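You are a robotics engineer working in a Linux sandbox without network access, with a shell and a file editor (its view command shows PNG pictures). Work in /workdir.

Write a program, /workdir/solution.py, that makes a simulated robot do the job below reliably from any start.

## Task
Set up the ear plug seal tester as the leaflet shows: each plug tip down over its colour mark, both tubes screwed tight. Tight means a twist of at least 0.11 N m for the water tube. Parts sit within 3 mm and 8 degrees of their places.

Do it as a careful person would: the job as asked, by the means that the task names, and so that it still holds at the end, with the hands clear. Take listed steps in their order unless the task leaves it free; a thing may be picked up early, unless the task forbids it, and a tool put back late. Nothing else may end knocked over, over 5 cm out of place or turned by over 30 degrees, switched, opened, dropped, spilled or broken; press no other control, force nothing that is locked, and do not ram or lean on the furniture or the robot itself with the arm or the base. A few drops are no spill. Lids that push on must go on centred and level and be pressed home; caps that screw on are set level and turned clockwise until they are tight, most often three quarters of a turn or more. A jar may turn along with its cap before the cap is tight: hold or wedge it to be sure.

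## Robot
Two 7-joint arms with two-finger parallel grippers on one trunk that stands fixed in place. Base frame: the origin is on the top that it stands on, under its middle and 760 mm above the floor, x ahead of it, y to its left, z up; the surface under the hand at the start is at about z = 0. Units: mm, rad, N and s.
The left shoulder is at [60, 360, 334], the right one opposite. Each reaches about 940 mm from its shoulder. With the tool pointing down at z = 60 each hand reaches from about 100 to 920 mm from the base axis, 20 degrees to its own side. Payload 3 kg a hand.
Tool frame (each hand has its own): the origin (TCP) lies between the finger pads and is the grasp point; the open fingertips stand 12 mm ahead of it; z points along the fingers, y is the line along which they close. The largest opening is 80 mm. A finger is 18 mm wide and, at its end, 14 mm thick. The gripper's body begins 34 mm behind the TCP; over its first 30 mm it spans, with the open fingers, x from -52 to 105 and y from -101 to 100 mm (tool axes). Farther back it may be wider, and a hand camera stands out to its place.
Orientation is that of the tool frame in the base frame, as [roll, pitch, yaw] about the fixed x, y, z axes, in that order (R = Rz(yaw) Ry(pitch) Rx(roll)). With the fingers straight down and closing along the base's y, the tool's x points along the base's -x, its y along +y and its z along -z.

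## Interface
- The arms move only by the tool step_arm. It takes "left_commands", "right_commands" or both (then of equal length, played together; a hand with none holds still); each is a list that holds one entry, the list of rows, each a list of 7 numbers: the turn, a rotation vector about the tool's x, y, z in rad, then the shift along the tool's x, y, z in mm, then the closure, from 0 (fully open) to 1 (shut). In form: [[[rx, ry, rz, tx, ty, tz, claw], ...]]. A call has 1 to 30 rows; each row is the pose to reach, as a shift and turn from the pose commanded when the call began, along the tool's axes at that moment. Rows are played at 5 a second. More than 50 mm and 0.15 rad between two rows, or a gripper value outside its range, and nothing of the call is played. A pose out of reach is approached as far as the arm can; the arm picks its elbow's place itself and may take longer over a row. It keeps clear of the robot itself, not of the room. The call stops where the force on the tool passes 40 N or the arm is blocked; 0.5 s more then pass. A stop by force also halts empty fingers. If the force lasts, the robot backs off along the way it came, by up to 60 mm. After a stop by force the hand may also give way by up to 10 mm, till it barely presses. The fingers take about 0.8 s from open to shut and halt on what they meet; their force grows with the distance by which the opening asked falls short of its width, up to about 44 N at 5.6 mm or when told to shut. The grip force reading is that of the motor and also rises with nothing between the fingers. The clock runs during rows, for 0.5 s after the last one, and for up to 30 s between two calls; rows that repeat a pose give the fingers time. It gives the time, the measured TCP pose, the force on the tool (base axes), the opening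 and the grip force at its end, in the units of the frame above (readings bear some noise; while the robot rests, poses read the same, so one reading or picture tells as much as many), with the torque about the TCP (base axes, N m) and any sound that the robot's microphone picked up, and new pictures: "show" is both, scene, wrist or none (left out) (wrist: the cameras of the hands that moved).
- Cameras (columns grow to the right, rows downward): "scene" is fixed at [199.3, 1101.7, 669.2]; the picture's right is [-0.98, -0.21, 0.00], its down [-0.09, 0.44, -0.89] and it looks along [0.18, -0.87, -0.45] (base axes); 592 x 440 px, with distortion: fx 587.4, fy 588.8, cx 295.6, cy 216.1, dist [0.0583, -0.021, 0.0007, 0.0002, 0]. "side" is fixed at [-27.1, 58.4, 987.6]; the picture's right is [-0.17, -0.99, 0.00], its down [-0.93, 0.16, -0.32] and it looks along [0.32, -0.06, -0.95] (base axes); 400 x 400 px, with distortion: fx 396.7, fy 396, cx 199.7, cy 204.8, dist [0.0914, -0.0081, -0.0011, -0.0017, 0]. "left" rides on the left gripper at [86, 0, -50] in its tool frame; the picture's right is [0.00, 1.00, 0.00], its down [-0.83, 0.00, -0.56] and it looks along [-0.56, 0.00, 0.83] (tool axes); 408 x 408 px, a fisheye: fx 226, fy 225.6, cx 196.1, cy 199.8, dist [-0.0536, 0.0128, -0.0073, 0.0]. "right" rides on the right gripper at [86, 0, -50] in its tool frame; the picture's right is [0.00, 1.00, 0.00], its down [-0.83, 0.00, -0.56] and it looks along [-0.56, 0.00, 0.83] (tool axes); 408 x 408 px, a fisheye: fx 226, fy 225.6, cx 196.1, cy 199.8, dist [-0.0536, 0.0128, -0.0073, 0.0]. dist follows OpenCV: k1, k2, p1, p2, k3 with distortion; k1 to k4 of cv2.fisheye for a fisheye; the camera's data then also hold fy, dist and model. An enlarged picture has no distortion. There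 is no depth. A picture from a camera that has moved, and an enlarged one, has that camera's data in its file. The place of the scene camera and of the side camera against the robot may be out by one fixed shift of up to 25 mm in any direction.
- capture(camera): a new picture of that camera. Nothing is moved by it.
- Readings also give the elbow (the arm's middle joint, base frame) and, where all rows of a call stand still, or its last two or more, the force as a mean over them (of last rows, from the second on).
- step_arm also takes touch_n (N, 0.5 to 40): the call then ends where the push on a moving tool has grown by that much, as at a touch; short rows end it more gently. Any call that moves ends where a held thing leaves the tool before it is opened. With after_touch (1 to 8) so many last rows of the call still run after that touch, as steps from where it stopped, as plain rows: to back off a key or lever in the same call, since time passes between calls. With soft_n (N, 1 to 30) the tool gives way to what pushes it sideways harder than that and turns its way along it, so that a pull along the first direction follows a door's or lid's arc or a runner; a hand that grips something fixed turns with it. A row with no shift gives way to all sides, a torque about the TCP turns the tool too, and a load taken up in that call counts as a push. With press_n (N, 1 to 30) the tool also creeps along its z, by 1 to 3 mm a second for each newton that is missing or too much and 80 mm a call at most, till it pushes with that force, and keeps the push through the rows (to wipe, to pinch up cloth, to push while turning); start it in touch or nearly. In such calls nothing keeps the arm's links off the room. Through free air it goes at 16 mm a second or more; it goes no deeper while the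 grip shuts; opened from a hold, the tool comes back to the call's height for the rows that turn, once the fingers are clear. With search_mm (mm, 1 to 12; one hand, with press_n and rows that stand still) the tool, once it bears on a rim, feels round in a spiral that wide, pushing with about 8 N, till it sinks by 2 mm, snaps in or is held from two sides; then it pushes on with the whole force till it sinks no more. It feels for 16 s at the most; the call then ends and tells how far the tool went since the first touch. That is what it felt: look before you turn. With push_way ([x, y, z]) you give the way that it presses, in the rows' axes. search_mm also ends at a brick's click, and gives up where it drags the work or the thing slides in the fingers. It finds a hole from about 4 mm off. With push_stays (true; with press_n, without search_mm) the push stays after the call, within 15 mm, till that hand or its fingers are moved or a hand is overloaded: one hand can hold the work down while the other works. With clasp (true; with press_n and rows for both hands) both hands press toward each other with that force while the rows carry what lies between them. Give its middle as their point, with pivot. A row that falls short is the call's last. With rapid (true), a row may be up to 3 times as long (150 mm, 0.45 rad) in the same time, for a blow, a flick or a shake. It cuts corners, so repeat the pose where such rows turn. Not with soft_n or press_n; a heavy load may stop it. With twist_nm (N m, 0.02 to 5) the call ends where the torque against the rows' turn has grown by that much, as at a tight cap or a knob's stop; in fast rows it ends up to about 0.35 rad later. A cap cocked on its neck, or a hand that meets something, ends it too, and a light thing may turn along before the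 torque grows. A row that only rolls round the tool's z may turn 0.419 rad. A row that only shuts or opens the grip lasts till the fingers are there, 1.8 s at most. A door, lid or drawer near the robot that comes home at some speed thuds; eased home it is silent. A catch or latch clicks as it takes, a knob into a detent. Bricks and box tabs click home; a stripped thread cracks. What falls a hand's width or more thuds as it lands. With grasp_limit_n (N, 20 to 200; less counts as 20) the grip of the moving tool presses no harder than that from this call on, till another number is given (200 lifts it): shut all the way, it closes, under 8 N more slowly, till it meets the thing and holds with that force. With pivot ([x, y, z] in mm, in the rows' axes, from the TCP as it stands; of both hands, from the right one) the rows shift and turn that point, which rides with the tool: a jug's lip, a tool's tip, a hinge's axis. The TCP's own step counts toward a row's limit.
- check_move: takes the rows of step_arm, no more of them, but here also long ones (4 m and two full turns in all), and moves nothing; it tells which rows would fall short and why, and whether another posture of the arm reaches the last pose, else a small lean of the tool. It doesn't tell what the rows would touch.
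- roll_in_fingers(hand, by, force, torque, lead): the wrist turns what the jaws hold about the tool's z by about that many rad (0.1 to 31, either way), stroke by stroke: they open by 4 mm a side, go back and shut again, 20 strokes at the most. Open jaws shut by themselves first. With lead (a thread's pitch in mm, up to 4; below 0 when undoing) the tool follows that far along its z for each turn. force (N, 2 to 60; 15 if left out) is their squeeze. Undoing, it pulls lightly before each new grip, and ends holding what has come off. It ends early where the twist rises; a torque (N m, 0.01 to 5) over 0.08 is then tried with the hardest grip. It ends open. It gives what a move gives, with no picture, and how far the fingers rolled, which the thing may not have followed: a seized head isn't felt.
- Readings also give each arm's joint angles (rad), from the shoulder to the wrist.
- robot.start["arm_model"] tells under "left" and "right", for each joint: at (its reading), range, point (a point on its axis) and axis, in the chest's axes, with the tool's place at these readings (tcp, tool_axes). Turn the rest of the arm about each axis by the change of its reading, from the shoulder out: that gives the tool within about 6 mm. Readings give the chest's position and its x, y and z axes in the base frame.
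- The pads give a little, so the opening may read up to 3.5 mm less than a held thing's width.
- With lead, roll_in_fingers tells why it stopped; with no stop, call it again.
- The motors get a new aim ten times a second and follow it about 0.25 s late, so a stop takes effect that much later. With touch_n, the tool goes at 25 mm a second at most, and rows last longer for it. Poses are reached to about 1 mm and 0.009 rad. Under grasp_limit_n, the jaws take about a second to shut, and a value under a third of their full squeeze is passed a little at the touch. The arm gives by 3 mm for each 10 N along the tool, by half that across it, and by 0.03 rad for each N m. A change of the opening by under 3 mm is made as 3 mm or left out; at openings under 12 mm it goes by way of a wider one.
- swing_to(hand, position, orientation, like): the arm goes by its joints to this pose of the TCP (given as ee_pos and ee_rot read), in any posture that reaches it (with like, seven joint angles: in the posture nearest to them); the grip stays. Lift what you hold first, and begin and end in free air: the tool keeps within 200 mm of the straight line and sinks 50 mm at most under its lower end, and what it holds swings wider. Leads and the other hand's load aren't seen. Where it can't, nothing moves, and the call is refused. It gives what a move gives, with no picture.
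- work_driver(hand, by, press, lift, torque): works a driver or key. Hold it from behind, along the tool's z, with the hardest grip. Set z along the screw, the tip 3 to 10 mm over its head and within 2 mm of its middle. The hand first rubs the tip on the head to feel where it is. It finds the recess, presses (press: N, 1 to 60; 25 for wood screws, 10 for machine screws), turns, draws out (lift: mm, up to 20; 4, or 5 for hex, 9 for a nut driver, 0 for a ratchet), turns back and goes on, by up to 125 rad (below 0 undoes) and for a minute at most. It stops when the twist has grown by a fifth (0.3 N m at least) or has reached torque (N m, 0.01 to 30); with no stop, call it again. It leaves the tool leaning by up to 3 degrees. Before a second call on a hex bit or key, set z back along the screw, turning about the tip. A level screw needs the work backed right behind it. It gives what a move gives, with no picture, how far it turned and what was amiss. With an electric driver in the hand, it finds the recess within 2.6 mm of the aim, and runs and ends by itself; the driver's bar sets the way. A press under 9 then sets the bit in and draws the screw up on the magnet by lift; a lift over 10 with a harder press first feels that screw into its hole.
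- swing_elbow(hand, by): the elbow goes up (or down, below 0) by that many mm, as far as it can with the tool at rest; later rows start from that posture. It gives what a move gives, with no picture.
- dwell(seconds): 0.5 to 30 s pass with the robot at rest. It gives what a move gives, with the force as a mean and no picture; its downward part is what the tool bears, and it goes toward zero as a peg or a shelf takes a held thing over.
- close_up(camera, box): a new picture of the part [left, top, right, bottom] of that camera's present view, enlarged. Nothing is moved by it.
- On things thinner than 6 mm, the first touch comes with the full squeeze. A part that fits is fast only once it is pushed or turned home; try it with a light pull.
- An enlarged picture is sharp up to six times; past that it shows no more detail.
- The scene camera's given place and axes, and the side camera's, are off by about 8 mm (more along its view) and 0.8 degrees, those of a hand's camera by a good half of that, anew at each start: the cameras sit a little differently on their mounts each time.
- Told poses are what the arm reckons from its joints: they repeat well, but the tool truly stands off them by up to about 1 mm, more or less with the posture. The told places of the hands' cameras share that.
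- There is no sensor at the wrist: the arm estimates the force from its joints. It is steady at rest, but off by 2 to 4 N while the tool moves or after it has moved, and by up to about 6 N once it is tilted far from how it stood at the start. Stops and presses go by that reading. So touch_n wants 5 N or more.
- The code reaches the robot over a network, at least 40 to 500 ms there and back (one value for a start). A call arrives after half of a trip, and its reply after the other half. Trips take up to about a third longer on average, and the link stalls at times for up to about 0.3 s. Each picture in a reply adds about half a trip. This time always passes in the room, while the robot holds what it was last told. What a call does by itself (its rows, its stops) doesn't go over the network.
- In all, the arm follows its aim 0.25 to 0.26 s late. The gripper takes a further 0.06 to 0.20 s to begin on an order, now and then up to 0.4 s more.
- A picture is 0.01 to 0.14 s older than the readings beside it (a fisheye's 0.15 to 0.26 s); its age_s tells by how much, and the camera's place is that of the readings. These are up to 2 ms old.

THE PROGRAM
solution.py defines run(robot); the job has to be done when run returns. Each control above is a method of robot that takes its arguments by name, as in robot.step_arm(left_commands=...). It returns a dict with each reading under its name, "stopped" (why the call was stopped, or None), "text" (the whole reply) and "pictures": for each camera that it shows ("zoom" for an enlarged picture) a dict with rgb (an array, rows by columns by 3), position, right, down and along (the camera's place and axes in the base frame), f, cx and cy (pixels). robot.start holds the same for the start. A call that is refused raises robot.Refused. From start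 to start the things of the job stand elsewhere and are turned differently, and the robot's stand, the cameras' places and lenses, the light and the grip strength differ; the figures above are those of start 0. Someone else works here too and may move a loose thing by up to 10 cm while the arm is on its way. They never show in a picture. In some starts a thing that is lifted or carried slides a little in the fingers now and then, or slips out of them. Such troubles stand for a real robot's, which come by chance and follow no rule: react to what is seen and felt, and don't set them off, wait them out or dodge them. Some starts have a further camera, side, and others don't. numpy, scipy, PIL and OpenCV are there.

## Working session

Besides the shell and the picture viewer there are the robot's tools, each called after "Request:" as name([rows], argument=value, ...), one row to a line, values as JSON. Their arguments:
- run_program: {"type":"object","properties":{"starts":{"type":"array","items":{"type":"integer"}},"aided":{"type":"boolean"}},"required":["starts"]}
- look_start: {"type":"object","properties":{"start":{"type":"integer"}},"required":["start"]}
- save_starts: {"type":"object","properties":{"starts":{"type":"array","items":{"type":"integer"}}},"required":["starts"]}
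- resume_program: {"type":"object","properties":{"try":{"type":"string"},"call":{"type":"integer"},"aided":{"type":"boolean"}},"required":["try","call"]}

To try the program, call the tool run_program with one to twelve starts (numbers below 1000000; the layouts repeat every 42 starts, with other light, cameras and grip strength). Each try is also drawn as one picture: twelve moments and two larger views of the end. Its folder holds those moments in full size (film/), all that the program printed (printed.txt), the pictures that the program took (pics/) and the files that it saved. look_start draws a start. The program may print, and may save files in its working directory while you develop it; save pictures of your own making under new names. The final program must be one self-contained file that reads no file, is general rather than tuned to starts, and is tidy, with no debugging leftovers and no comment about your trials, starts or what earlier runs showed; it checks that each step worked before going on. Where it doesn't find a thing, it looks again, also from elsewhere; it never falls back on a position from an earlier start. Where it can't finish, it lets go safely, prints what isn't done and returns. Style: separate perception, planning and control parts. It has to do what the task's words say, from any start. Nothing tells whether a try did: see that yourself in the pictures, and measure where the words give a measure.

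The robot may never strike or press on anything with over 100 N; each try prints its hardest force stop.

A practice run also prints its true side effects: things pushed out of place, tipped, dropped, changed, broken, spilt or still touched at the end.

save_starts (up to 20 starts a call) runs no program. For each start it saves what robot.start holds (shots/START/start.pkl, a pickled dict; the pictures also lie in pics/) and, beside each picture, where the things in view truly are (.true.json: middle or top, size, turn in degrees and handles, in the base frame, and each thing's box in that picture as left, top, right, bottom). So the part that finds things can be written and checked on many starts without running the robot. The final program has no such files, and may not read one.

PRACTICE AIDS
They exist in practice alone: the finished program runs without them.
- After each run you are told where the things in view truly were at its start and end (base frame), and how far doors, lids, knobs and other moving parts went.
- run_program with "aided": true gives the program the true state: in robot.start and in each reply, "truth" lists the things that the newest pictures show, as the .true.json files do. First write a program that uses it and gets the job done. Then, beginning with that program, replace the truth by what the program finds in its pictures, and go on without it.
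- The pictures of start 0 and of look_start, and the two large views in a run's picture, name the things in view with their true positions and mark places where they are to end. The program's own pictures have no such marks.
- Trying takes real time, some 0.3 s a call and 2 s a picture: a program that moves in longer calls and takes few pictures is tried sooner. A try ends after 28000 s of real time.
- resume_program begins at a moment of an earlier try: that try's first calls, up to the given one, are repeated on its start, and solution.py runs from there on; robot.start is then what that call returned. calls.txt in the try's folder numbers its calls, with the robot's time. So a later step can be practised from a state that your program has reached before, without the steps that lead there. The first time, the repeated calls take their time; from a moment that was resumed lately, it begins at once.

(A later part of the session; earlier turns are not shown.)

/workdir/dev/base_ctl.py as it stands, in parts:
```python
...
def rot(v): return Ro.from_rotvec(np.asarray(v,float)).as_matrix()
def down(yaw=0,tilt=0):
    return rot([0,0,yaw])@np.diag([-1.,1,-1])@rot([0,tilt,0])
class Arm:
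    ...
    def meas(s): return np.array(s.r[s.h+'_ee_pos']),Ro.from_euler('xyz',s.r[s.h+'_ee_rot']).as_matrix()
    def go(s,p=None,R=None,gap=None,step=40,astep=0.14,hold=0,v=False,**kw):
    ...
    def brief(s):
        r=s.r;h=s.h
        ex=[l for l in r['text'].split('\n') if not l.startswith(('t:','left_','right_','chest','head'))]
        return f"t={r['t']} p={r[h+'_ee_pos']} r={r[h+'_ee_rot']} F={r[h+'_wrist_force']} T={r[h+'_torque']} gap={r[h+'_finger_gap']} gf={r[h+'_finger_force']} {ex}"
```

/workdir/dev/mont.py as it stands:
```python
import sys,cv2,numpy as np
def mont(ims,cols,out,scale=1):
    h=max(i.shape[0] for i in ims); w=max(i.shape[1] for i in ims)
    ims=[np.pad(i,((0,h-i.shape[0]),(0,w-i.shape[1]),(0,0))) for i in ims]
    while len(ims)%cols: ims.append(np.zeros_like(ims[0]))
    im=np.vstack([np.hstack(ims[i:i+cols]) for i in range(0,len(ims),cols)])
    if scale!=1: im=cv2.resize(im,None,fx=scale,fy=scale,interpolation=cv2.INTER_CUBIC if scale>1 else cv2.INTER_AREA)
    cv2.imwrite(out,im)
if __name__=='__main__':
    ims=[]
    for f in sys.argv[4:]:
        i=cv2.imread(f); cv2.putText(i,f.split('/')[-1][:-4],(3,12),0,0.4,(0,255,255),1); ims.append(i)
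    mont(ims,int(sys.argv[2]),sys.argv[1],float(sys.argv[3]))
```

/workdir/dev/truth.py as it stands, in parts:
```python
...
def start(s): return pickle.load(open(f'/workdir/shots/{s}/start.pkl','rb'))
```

Request:
run_program(starts=[1], aided=true)

```text
start 1: the program ran to its end; ended at 20 s after 16 calls; force stops 0; side effects: none; picture: runs/006_start1/film.png
truly, at the start (base frame, mm): tester deck middle [381.0, 230.0, 27.0], turned -90.0 degrees; drip cup middle [302.0, 329.0, 29.0], turned -4.0 degrees; model ear canal middle [499.0, -135.0, 15.0], turned 57.0 degrees; test ear plug middle [200.0, -217.0, 15.0], turned 132.0 degrees; drip cup middle [240.0, 287.0, 29.0], turned 158.0 degrees; model ear canal middle [394.0, -249.0, 24.0], turned 60.0 degrees; test ear plug middle [377.0, -342.0, 24.0], turned -10.0 degrees; water tube middle [332.0, -146.0, 46.0], turned 6.0 degrees; water tube middle [308.0, -297.0, 46.0], turned 110.0 degrees; tester leaflet middle [560.0, 135.0, 133.0], turned -90.0 degrees; usb plug middle [540.0, -426.0, 47.0], turned -154.0 degrees; right key middle [552.0, -481.0, 58.0], slid to -0.0 (shut 0.0, open 1.0); laptop power plug middle [463.0, -468.0, 78.0], turned -154.0 degrees; esc key middle [540.0, -499.0, 64.0], slid to -0.0 (shut 0.0, open 1.0); enter key middle [521.0, -502.0, 71.0], slid to -0.0 (shut 0.0, open 1.0); down key middle [560.0, -498.0, 58.0], slid to -0.0 (shut 0.0, open 1.0)
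truly, at the end (base frame, mm): tester deck middle [381.0, 230.0, 27.0], turned -90.0 degrees; drip cup middle [302.0, 329.0, 29.0], turned -4.0 degrees; model ear canal middle [499.0, -135.0, 15.0], turned 57.0 degrees; test ear plug middle [200.0, -217.0, 15.0], turned 132.0 degrees; drip cup middle [240.0, 287.0, 29.0], turned 158.0 degrees; model ear canal middle [394.0, -249.0, 24.0], turned 60.0 degrees; test ear plug middle [377.0, -342.0, 24.0], turned -10.0 degrees; water tube middle [332.0, -146.0, 46.0], turned 6.0 degrees; water tube middle [308.0, -297.0, 46.0], turned 110.0 degrees; tester stand middle [294.0, 0.0, 47.0], turned -90.0 degrees; blue parts board middle [325.0, 0.0, 14.0], turned -90.0 degrees; tester leaflet middle [560.0, 135.0, 133.0], turned -90.0 degrees; right mouse button middle [448.0, -404.0, 25.0], slid to -0.0 (shut 0.0, open 1.0); laptop power plug middle [463.0, -468.0, 78.0], turned -154.0 degrees; computer mouse middle [474.0, -401.0, 17.0], turned -141.0 degrees; left mouse button middle [466.0, -426.0, 25.0], slid to -0.0 (shut 0.0, open 1.0)
truly, parts that move: right key slides from 0 (shut) to 1 (open) mm: -0 at the start, -0 to -0 on the way, -0 at the end; esc key slides from 0 (shut) to 1 (open) mm: -0 at the start, -0 to -0 on the way, -0 at the end; enter key slides from 0 (shut) to 1 (open) mm: -0 at the start, -0 to -0 on the way, -0 at the end; down key slides from 0 (shut) to 1 (open) mm: -0 at the start, -0 to -0 on the way, -0 at the end; slash key slides from 0 (shut) to 1 (open) mm: -0 at the start, -0 to -0 on the way, -0 at the end; right mouse button slides from 0 (shut) to 1 (open) mm: -0 at the start, -0 to -0 on the way, -0 at the end; mouse wheel turns from 0 (shut) to 360 (open) degrees: -0 at the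 start, -0 to -0 on the way, -0 at the end; left mouse button slides from 0 (shut) to 1 (open) mm: -0 at the start, -0 to -0 on the way, -0 at the end
tures': {}}
{'stopped': None, 'text': 'every row is in reach', 'every row is in reach': '', 'truth': [{'name': 'tester deck', 'centre': [381.0, 230.0, 27.0], 'size': [172.0, 48.0, 20.0], 'yaw': -90.0, 'tilt': 0, 'foot_top_z': [17.0, 37.0]}, {'name': 'drip cup', 'centre': [302.0, 329.0, 29.0], 'size': [36.0, 36.0, 40.0], 'yaw': -4.0, 'tilt': 0, 'foot_top_z': [9.0, 49.0]}, {'name': 'model ear canal', 'centre': [499.0, -135.0, 15.0], 'size': [26.0, 26.0, 30.0], 'yaw': 57.0, 'tilt': 0, 'foot_top_z': [0.0, 30.0]}, {'name': 'test ear plug', 'centre': [200.0, -217.0, 15.0], 'size': [12.0, 12.0, 30.0], 'yaw': 132.0, 'tilt': 0, 'foot_top_z': [0.0, 30.0]}, {'name': 'drip cup', 'centre': [240.0, 287.0, 29.0], 'size': [36.0, 36.0, 40.0], 'yaw': 158.0, 'tilt': 0, 'foot_top_z': [9.0, 49.0]}, {'name': 'model ear canal', 'centre': [394.0, -249.0, 24.0], 'size': [26.0, 26.0, 30.0], 'yaw': 60.0, 'tilt': 0, 'foot_top_z': [9.0, 39.0]}, {'name': 'test ear plug', 'centre': [377.0, -342.0, 24.0], 'size': [12.0, 12.0, 30.0], 'yaw': -10.0, 'tilt': 0, 'foot_top_z': [9.0, 39.0]}, {'name': 'water tube', 'centre': [332.0, -146.0, 46.0], 'size': [39.0, 39.0, 74.0], 'yaw': 6.0, 'tilt': 0, 'foot_top_z': [9.0, 83.0]}, {'name': 'water tube', 'centre': [308.0, -297.0, 46.0], 'size': [39.0, 39.0, 74.0], 'yaw': 110.0, 'tilt': 0, 'foot_top_z': [9.0, 83.0]}, {'name': 'tester stand', 'centre': [294.0, 0.0, 47.0], 'size': [190.0, 90.0, 76.0], 'yaw': -90.0, 'tilt': 0, 'foot_top_z': [9.0, 85.0]}, {'name': 'blue parts board', 'centre': [325.0, 0.0, 14.0], 'size': [700.0, 240.0, 28.0], 'yaw': -90.0, 'tilt': 0, 'foot_top_z': [0.0, 28.0]}, {'name': 'tester leaflet', 'centre':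 [560.0, 135.0, 133.0], 'size': [420.0, 193.0, 265.0], 'yaw': -90.0, 'tilt': 0, 'foot_top_z': [0.0, 265.0]}, {'name': 'right mouse button', 'centre': [448.0, -404.0, 25.0], 'handles': [[443.0, -406.0, 27.0]], 'moves': 'slides', 'axis': [0.0, 0.0, -1.0], 'now': -0.0, 'shut_open': [0.0, 1.0]}, {'name': 'laptop power plug', 'centre': [463.0, -468.0, 78.0], 'size': [10.0, 10.0, 24.0], 'yaw': -154.0, 'tilt': 90, 'foot_top_z': [72.0, 85.0]}, {'name': 'computer mouse', 'centre': [474.0, -401.0, 17.0], 'size': [96.0, 58.0, 34.0], 'yaw': -141.0, 'tilt': 0, 'foot_top_z': [0.0, 34.0]}, {'name': 'left mouse button', 'centre': [466.0, -426.0, 25.0], 'handles': [[463.0, -431.0, 27.0]], 'moves': 'slides', 'axis': [0.0, 0.0, -1.0], 'now': -0.0, 'shut_open': [0.0, 1.0]}], 'pictures': {}}
dict_keys(['stopped', 'text', 'taken', 'truth', 'pictures'])
```

```bash
cd /workdir; cut -c1-330 runs/006_start1/printed.txt | head -40; python3 dev/mont.py tmp/a.png 3 1.3 $(ls runs/006_start1/pics/*.png | tail -7 | head -6)
```

```text
GO [400. 200. 330.] None t=1.6 p=[400.1, 199.4, 329.3] r=[3.142, 0.003, -3.141] F=[1.6, -0.6, 0.3] T=[0.25, 0.03, 0.08] gap=80.0 gf=0.0 ["left joints allow a turn about the tool's z of: [5.061, -2.269]"]
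GO [ 400. -200.  330.] None t=3.5 p=[399.6, -200.3, 330.0] r=[-3.138, 0.003, 3.141] F=[-0.2, -0.6, -0.5] T=[0.24, -0.02, 0.06] gap=80.0 gf=0.1 ["right joints allow a turn about the tool's z of: [2.269, -5.061]"]
GO [300. 100. 200.] None t=5.1 p=[299.7, 99.6, 200.3] r=[3.137, 0.002, 3.142] F=[2.0, -0.7, 0.6] T=[0.11, 0.16, 0.03] gap=80.0 gf=0.0 ["left joints allow a turn about the tool's z of: [5.236, -1.92]"]
GO [ 300. -170.  300.] None t=8.6 p=[301.7, -170.1, 300.6] r=[-3.14, 0.97, -1.566] F=[-0.9, -2.0, -0.1] T=[-0.04, 0.26, -0.33] gap=80.0 gf=0.1 ["right joints allow a turn about the tool's z of: [0.0, 0.0]"]
t: 8.6
left_ee_pos: [299.9, 100.0, 200.0]
left_ee_rot: [3.14, 0.0, 3.14]
left_wrist_force: [1.6, -0.2, 0.8]
left_torque: [0.09, 0.12, 0.03]
left_finger_gap: 80.0
left_finger_force: 0.1
left_joint angles: [0.511, -0.384, 0.351, 2.838, 0.204, 0.677, 0.679]
left_elbow: [5.9, 358.0, 656.0]
right_ee_pos: [301.7, -170.1, 300.6]
right_ee_rot: [-3.14, 0.97, -1.566]
right_wrist_force: [-0.9, -2.0, -0.1]
right_torque: [-0.04, 0.26, -0.33]
right_finger_gap: 80.0
right_finger_force: 0.1
right_joint angles: [-0.777, -1.337, 0.824, 3.033, 1.583, 2.021, -2.149]
right_elbow: [-107.0, -110.0, 462.2]
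right joints allow a turn about the tool's z of: [0.0, 0.0]
chest position: [0.1, 0.1, 334.0]
chest axes: [[1.0, 0.0, 0.0], [0.0, 1.0, 0.0], [0.0, 0.0, 1.0]]
GO [300. 100. 200.] None t=10.1 p=[299.9, 99.9, 199.9] r=[3.14, 0.0, 3.14] F=[1.7, -0.1, 0.9] T=[0.08, 0.12, 0.02] gap=0.0 gf=29.1 ["left joints allow a turn about the tool's z of: [5.236, -1.92]"]
GO [300. 100. 200.] None t=13.2 p=[300.4, 99.6, 199.2] r=[-3.14, 0.0, -1.569] F=[0.6, -0.8, 0.7] T=[0.14, 0.06, 0.01] gap=40.0 gf=0.0 ["left joints allow a turn about the tool's z of: [6.283, -0.349]"]
GO [300. 100. 200.] None t=16.2 p=[300.3, 99.5, 200.2] r=[-3.138, -0.004, 3.14] F=[0.9, -1.2, 0.9] T=[0.24, 0.06, 0.0] gap=80.0 gf=0.0 ["left joints allow a turn about the tool's z of: [5.236, -1.92]"]
GO [300. 100. 200.] None t=19.2 p=[299.9, 99.6, 200.3] r=[-3.138, 0.002, 1.571] F=[1.8, 0.1, 0.7] T=[-0.04, 0.08, -0.04] gap=80.0 gf=0.1 ["left joints allow a turn about the tool's z of: [3.665, -3.491]"]
{'stopped': None, 'text': 'every row is in reach', 'every row is in reach': '', 'truth': [{'name': 'tester deck', 'centre': [381.0, 230.0, 27.0], 'size': [172.0, 48.0, 20.0], 'yaw': -90.0, 'tilt': 0, 'foot_top_z': [17.0, 37.0]}, {'name': 'drip cup', 'centre': [302.0, 329.0, 29.0], 'size': [36.0, 36.0, 40.0], 'yaw': -4.0, 'tilt':
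{'stopped': None, 'text': 'every row is in reach', 'every row is in reach': '', 'truth': [{'name': 'tester deck', 'centre': [381.0, 230.0, 27.0], 'size': [172.0, 48.0, 20.0], 'yaw': -90.0, 'tilt': 0, 'foot_top_z': [17.0, 37.0]}, {'name': 'drip cup', 'centre': [302.0, 329.0, 29.0], 'size': [36.0, 36.0, 40.0], 'yaw': -4.0, 'tilt':
dict_keys(['stopped', 'text', 'taken', 'truth', 'pictures'])
```

View /workdir/tmp/a.png

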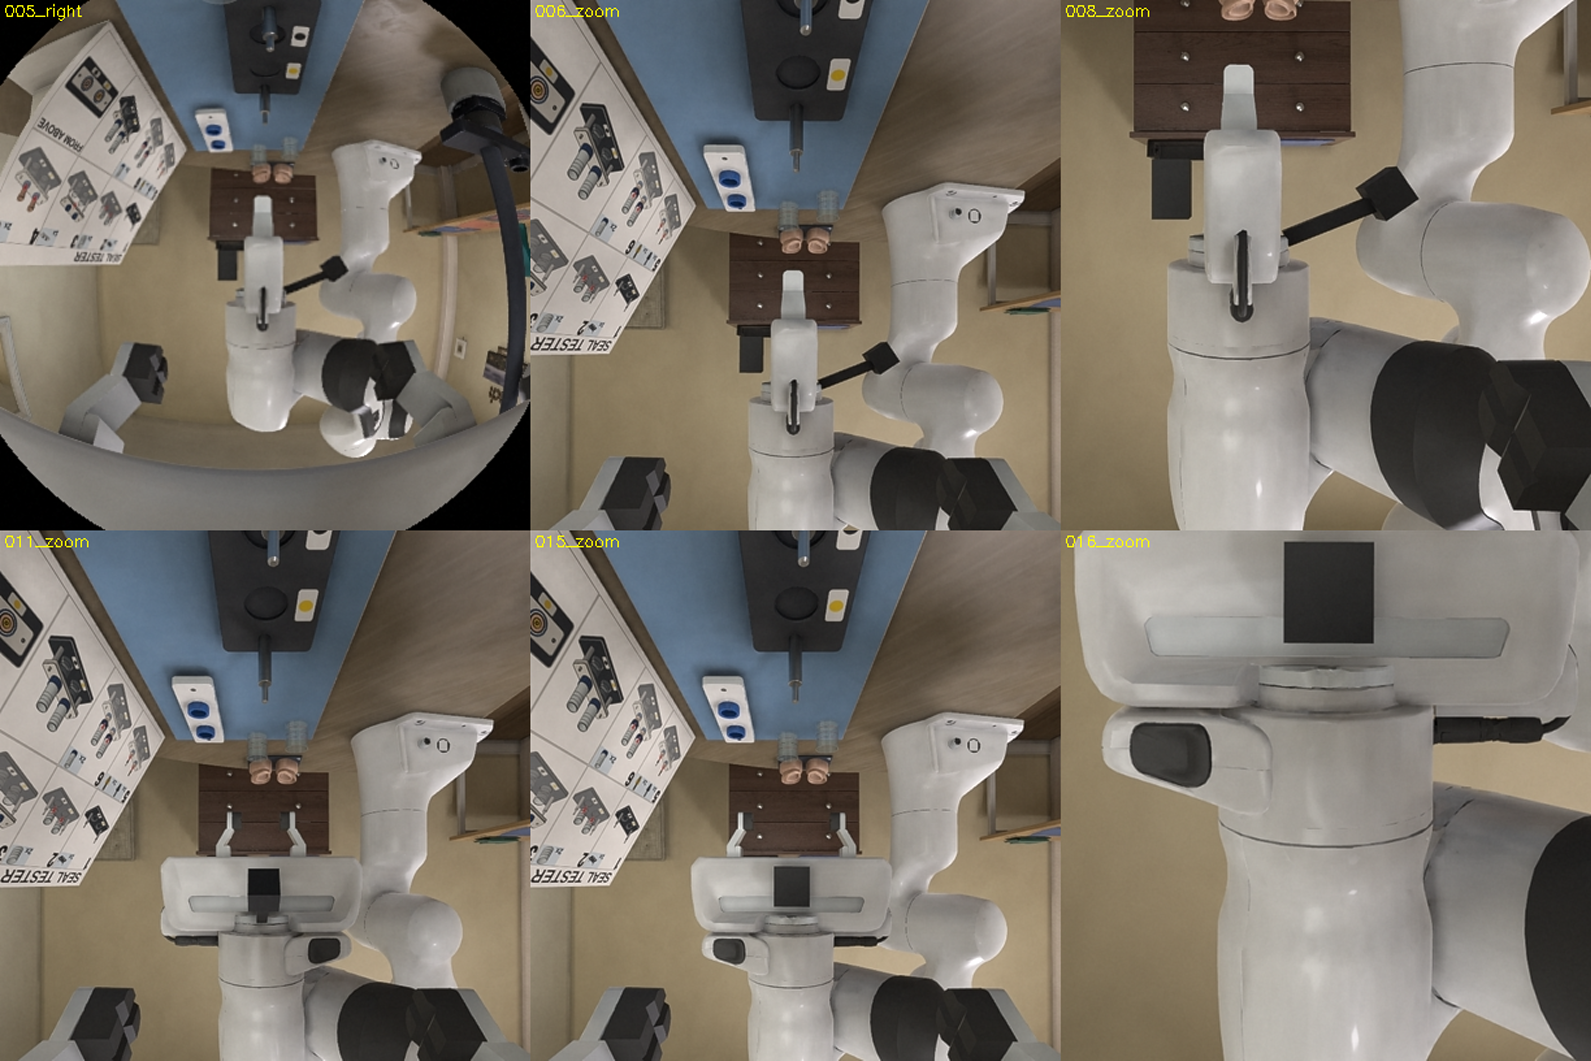

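```bash
cd /workdir; cat runs/006_start1/pics/00[568]*.json; cat >> dev/base_ctl.py <<'E'
def project(p,P):
    P=np.asarray(P,float); d=P-np.asarray(p['position'])
    x=d@np.asarray(p['right']); y=d@np.asarray(p['down']); z=d@np.asarray(p['along'])
    r=np.hypot(x,y)+1e-9; th=np.arctan2(r,z); k=p['dist']; t2=th*th
    td=th*(1+t2*(k[0]+t2*(k[1]+t2*(k[2]+t2*k[3]))))
    return np.stack([p['f']*x/r*td+p['cx'],p['fy']*y/r*td+p['cy']],-1)
CAMP=np.array([86.,0,-50]); CAMR=np.array([[0,1,0],[-0.8265,0,-0.563],[-0.563,0,0.8265]]).T
LOG=[]
def camera(a):
    p=dict(a.robot.start['pictures'][a.h]); p['position']=a.p+a.R@CAMP
    p['right'],p['down'],p['along']=(a.R@CAMR).T
    return p
def log(a,r,tag):
    for c,p in r['pictures'].items():
        LOG.append(dict(tag=tag,hand=a.h,cam=c,pic=p,read={k:v for k,v in a.r.items() if k not in('pictures','arm_model','truth')},truth=r.get('truth'),cmd=(a.p.copy(),a.R.copy())))
def zoom(a,P,rad,tag=''):
    c=camera(a); uv=project(c,P); h=max(34,226*rad/np.linalg.norm(P-c['position']))
    uv=np.clip(uv,h,408-h)
    r=a.robot.close_up(camera=a.h,box=[int(uv[0]-h),int(uv[1]-h),int(uv[0]+h),int(uv[1]+h)])
    log(a,r,tag); return r
def look(a,P,dist,yaw,tilt,tag='',full=False,off=0):
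    R=down(yaw,tilt); c=np.array(P,float)-dist*(R@CAMR@rot([off,0,0]))[:,2]
    r=a.go(c-R@CAMP,R,hold=2,**({'show':'wrist'} if full else {}))
    if np.linalg.norm(a.meas()[0]-a.p)>2: print('SHORT',tag,a.p,a.brief(),a.r[a.h+'_joint angles'])
    log(a,r,tag)
def dump(): pickle.dump(LOG,open('log.pkl','wb'))
E
cat dev/base_ctl.py > solution.py; cat >> solution.py <<'E'
def run(robot):
    L=Arm(robot,'left');R=Arm(robot,'right')
    L.go([400,300,330]); R.go([400,-300,330])
    for g in (80,30,0):
        R.go(gap=g,hold=4)
        zoom(R,R.p+R.R@[0,g/2+5,0],22,'pad')
        zoom(R,R.p+R.R@[0,-g/2-5,0],22,'pad')
    S=np.array([294,0,30.])
    for a,sg in ((L,-1),(R,1)):
        for yaw,tilt,d in [(0,0.6,260),(0,0,240),(0.8,0,240),(1.57,0,240),(2.4,0.0,240),(1.57,0.6,260),(-0.7,0,240)]:
            look(a,S,d,sg*yaw,tilt)
            zoom(a,S,110,'stand')
        a.go([350,-sg*300,300],down(0))
    for a,sg,P,rad,tag in [(R,1,[394,-249,24],24,'canal'),(R,1,[377,-342,24],20,'plug'),(R,1,[332,-146,46],50,'tube'),(L,-1,[240,287,29],32,'cup'),(L,-1,[381,230,27],95,'deck')]:
        P=np.array(P,float)
        for yaw,tilt,d in [(0,0.6,220),(0,0,210),(0.8,-0.3,260)]:
            look(a,P,d,sg*yaw,tilt)
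            zoom(a,P,rad,tag)
    dump()
E
```

```text
{"position": [303.4, -261.3, 257.3], "right": [-1.0, -0.0023, -0.0021], "down": [-0.0021, 0.0032, 1.0], "along": [-0.0023, 1.0, -0.0032], "f": 226.0, "cx": 196.1, "cy": 199.8, "fy": 225.6, "dist": [-0.0536, 0.0128, -0.0073, 0.0], "model": "fisheye", "age_s": 0.239}{"position": [303.4, -261.4, 257.3], "right": [-1.0, -0.002, -0.001], "down": [-0.0011, 0.0034, 1.0], "along": [-0.002, 1.0, -0.0034], "f": 268.0, "cx": 194.7, "cy": 267.0, "age_s": 0.228}{"position": [303.4, -261.5, 257.1], "right": [-1.0, -0.0023, 0.0016], "down": [0.0015, 0.0036, 1.0], "along": [-0.0023, 1.0, -0.0035], "f": 445.9, "cx": 126.1, "cy": 135.4, "age_s": 0.226}
```

Request:
run_program(starts=[1], aided=true)

```text
start 1: the program ran to its end; ended at 77 s after 71 calls; force stops 0; side effects: none; picture: runs/007_start1/film.png
truly, at the start (base frame, mm): tester deck middle [381.0, 230.0, 27.0], turned -90.0 degrees; drip cup middle [302.0, 329.0, 29.0], turned -4.0 degrees; model ear canal middle [499.0, -135.0, 15.0], turned 57.0 degrees; test ear plug middle [200.0, -217.0, 15.0], turned 132.0 degrees; drip cup middle [240.0, 287.0, 29.0], turned 158.0 degrees; model ear canal middle [394.0, -249.0, 24.0], turned 60.0 degrees; test ear plug middle [377.0, -342.0, 24.0], turned -10.0 degrees; water tube middle [332.0, -146.0, 46.0], turned 6.0 degrees; water tube middle [308.0, -297.0, 46.0], turned 110.0 degrees; tester leaflet middle [560.0, 135.0, 133.0], turned -90.0 degrees; usb plug middle [540.0, -426.0, 47.0], turned -154.0 degrees; right key middle [552.0, -481.0, 58.0], slid to -0.0 (shut 0.0, open 1.0); laptop power plug middle [463.0, -468.0, 78.0], turned -154.0 degrees; esc key middle [540.0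, -499.0, 64.0], slid to -0.0 (shut 0.0, open 1.0); enter key middle [521.0, -502.0, 71.0], slid to -0.0 (shut 0.0, open 1.0); down key middle [560.0, -498.0, 58.0], slid to -0.0 (shut 0.0, open 1.0)
truly, at the end (base frame, mm): tester deck middle [381.0, 230.0, 27.0], turned -90.0 degrees; drip cup middle [302.0, 329.0, 29.0], turned -4.0 degrees; model ear canal middle [499.0, -135.0, 15.0], turned 57.0 degrees; test ear plug middle [200.0, -217.0, 15.0], turned 132.0 degrees; drip cup middle [240.0, 287.0, 29.0], turned 158.0 degrees; model ear canal middle [394.0, -249.0, 24.0], turned 60.0 degrees; test ear plug middle [377.0, -342.0, 24.0], turned -10.0 degrees; water tube middle [332.0, -146.0, 46.0], turned 6.0 degrees; water tube middle [308.0, -297.0, 46.0], turned 110.0 degrees; right mouse button middle [448.0, -404.0, 25.0], slid to -0.0 (shut 0.0, open 1.0); mouse wheel middle [455.0, -416.0, 24.0], turned to -0.0 degrees (shut 0.0, open 360.0); computer mouse middle [474.0, -401.0, 17.0], turned -141.0 degrees; left mouse button middle [466.0, -426.0, 25.0], slid to -0.0 (shut 0.0, open 1.0); laptop power plug middle [463.0, -468.0, 78.0], turned -154.0 degrees; demonstration ear block middle [265.0, 484.0, 21.0], turned -90.0 degrees; camera cable middle [414.0, -531.0, 132.0]
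truly, parts that move: right key slides from 0 (shut) to 1 (open) mm: -0 at the start, -0 to -0 on the way, -0 at the end; esc key slides from 0 (shut) to 1 (open) mm: -0 at the start, -0 to -0 on the way, -0 at the end; enter key slides from 0 (shut) to 1 (open) mm: -0 at the start, -0 to -0 on the way, -0 at the end; down key slides from 0 (shut) to 1 (open) mm: -0 at the start, -0 to -0 on the way, -0 at the end; slash key slides from 0 (shut) to 1 (open) mm: -0 at the start, -0 to -0 on the way, -0 at the end; camera swivel arm turns from -90 (shut) to 90 (open) degrees: -0 at the start, -0 to -0 on the way, -0 at the end; camera head turns from -45 (shut) to 45 (open) degrees: -0 at the start, -0 to -0 on the way, -0 at the end; right mouse button slides from 0 (shut) to 1 (open) mm: -0 at the start, -0 to -0 on the way, -0 at the end
36328 -222.33496929  185.68192361] t=66.9 p=[342.7, -294.1, 148.6] r=[3.096, 0.164, -2.78] F=[-1.0, 0.8, 0.8] T=[-0.01, 0.04, 0.11] gap=0.0 gf=29.0 ['right hand out of reach, approached as far as the arm can: row 1 (row 1: joint 4 at its end (1 is at the shoulder); short by 13.0 mm and 0.122 rad)', "right joints allow a turn about the tool's z of: [3.142, -2.443]"] [-0.775, -1.326, 1.426, 3.032, 1.569, 1.3, -1.07]
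SHORT  [207.77  287.    152.565] t=73.2 p=[245.2, 286.9, 155.2] r=[-3.142, -0.288, 3.137] F=[0.6, -1.5, 0.5] T=[0.24, -0.04, 0.08] gap=80.0 gf=0.1 ['left hand out of reach, approached as far as the arm can: row 3 (row 3: joint 4 at its end (1 is at the shoulder); short by 7.0 mm and 0.052 rad)', "left joints allow a turn about the tool's z of: [2.967, 0.0]"] [-0.656, -1.433, 1.33, 3.033, 1.164, 1.705, -0.559]
SHORT  [165.86236328 363.33496929 168.68192361] t=74.0 p=[245.1, 286.9, 155.2] r=[3.142, -0.29, 3.138] F=[0.5, -1.6, 0.4] T=[0.24, -0.05, 0.07] gap=80.0 gf=0.1 ["left hand out of reach, approached as far as the arm can: row 1 (row 1: the arm would meet the robot's body; short by 13.0 mm and 0.122 rad)", "left joints allow a turn about the tool's z of: [2.967, 0.0]"] [-0.66, -1.431, 1.33, 3.032, 1.164, 1.705, -0.559]
SHORT  [424.18961089 230.         157.18135816] t=74.9 p=[254.3, 291.0, 147.3] r=[3.133, -0.335, -3.1] F=[-0.1, -2.1, 0.2] T=[0.34, 0.0, -0.02] gap=80.0 gf=0.1 ["left hand out of reach, approached as far as the arm can: row 1 (row 1: the arm would meet the robot's body; short by 19.0 mm and 0.07 rad)", "left joints allow a turn about the tool's z of: [3.316, -0.349]"] [-0.77, -1.379, 1.377, 2.983, 1.161, 1.691, -0.567]
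SHORT  [348.77  230.    150.565] t=75.8 p=[250.0, 290.8, 145.6] r=[3.133, -0.285, -3.098] F=[1.1, -0.8, -0.4] T=[0.17, 0.11, 0.04] gap=80.0 gf=0.0 ["left hand out of reach, approached as far as the arm can: row 1 (row 1: the arm would meet the robot's body; short by 9.0 mm and 0.07 rad)", "left joints allow a turn about the tool's z of: [2.967, 0.0]"] [-0.691, -1.407, 1.372, 3.032, 1.203, 1.67, -0.536]
SHORT  [306.86236328 306.33496929 166.68192361] t=76.6 p=[249.9, 290.9, 145.6] r=[3.133, -0.284, -3.1] F=[1.2, -0.9, -0.6] T=[0.17, 0.12, 0.04] gap=80.0 gf=0.1 ["left hand out of reach, approached as far as the arm can: row 1 (row 1: the arm would meet the robot's body; short by 13.0 mm and 0.122 rad)", "left joints allow a turn about the tool's z of: [2.967, 0.0]"] [-0.691, -1.407, 1.372, 3.03, 1.203, 1.67, -0.538]
```

```bash
cd /workdir; cut -c1-200 runs/007_start1/printed.txt | head -40; ls runs/007_start1; python3 dev/mont.py tmp/a.png 4 1 $(ls runs/007_start1/pics/*zoom.png | head -12);  python3 dev/mont.py tmp/b.png 4 1 $(ls runs/007_start1/pics/*zoom.png | tail -16 | head -12)
```

```text
SHORT  [ 319.86236328 -325.33496929  163.68192361] t=61.6 p=[340.7, -288.9, 155.8] r=[3.115, 0.155, -2.732] F=[-0.8, 0.4, 0.6] T=[0.05, 0.02, 0.14] gap=0.0 gf=28.3 ['right hand out of reach, approache
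SHORT  [ 420.18961089 -342.          154.18135816] t=62.5 p=[345.3, -291.9, 155.1] r=[3.093, 0.098, -2.78] F=[-1.0, 0.6, 0.5] T=[-0.01, 0.02, -0.05] gap=0.0 gf=29.2 ["right hand out of reach, approach
SHORT  [ 344.77  -342.     147.565] t=63.4 p=[341.2, -292.8, 149.3] r=[3.094, 0.155, -2.781] F=[-1.2, 0.1, -0.3] T=[0.03, -0.05, 0.24] gap=0.0 gf=30.0 ['right hand out of reach, approached as far as t
SHORT  [ 302.86236328 -418.33496929  163.68192361] t=64.2 p=[341.3, -293.9, 149.3] r=[3.094, 0.155, -2.781] F=[-1.5, 0.4, 0.0] T=[-0.01, -0.06, 0.12] gap=0.0 gf=28.9 ['right hand out of reach, approac
SHORT  [ 375.18961089 -146.          176.18135816] t=65.2 p=[341.3, -293.9, 149.3] r=[3.094, 0.155, -2.781] F=[-1.5, 0.4, 0.0] T=[0.0, -0.06, 0.14] gap=0.0 gf=28.9 ["right hand out of reach, approache
SHORT  [ 299.77  -146.     169.565] t=66.1 p=[342.6, -294.1, 148.6] r=[3.096, 0.164, -2.78] F=[-1.0, 0.8, 0.8] T=[-0.03, 0.04, 0.09] gap=0.0 gf=28.1 ['right hand out of reach, approached as far as the
SHORT  [ 257.86236328 -222.33496929  185.68192361] t=66.9 p=[342.7, -294.1, 148.6] r=[3.096, 0.164, -2.78] F=[-1.0, 0.8, 0.8] T=[-0.01, 0.04, 0.11] gap=0.0 gf=29.0 ['right hand out of reach, approache
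SHORT  [207.77  287.    152.565] t=73.2 p=[245.2, 286.9, 155.2] r=[-3.142, -0.288, 3.137] F=[0.6, -1.5, 0.5] T=[0.24, -0.04, 0.08] gap=80.0 gf=0.1 ['left hand out of reach, approached as far as the ar
SHORT  [165.86236328 363.33496929 168.68192361] t=74.0 p=[245.1, 286.9, 155.2] r=[3.142, -0.29, 3.138] F=[0.5, -1.6, 0.4] T=[0.24, -0.05, 0.07] gap=80.0 gf=0.1 ["left hand out of reach, approached as 
SHORT  [424.18961089 230.         157.18135816] t=74.9 p=[254.3, 291.0, 147.3] r=[3.133, -0.335, -3.1] F=[-0.1, -2.1, 0.2] T=[0.34, 0.0, -0.02] gap=80.0 gf=0.1 ["left hand out of reach, approached as 
SHORT  [348.77  230.    150.565] t=75.8 p=[250.0, 290.8, 145.6] r=[3.133, -0.285, -3.098] F=[1.1, -0.8, -0.4] T=[0.17, 0.11, 0.04] gap=80.0 gf=0.0 ["left hand out of reach, approached as far as the ar
SHORT  [306.86236328 306.33496929 166.68192361] t=76.6 p=[249.9, 290.9, 145.6] r=[3.133, -0.284, -3.1] F=[1.2, -0.9, -0.6] T=[0.17, 0.12, 0.04] gap=80.0 gf=0.1 ["left hand out of reach, approached as 
calls.txt
film
film.png
log.pkl
pics
printed.txt
solution.py
```

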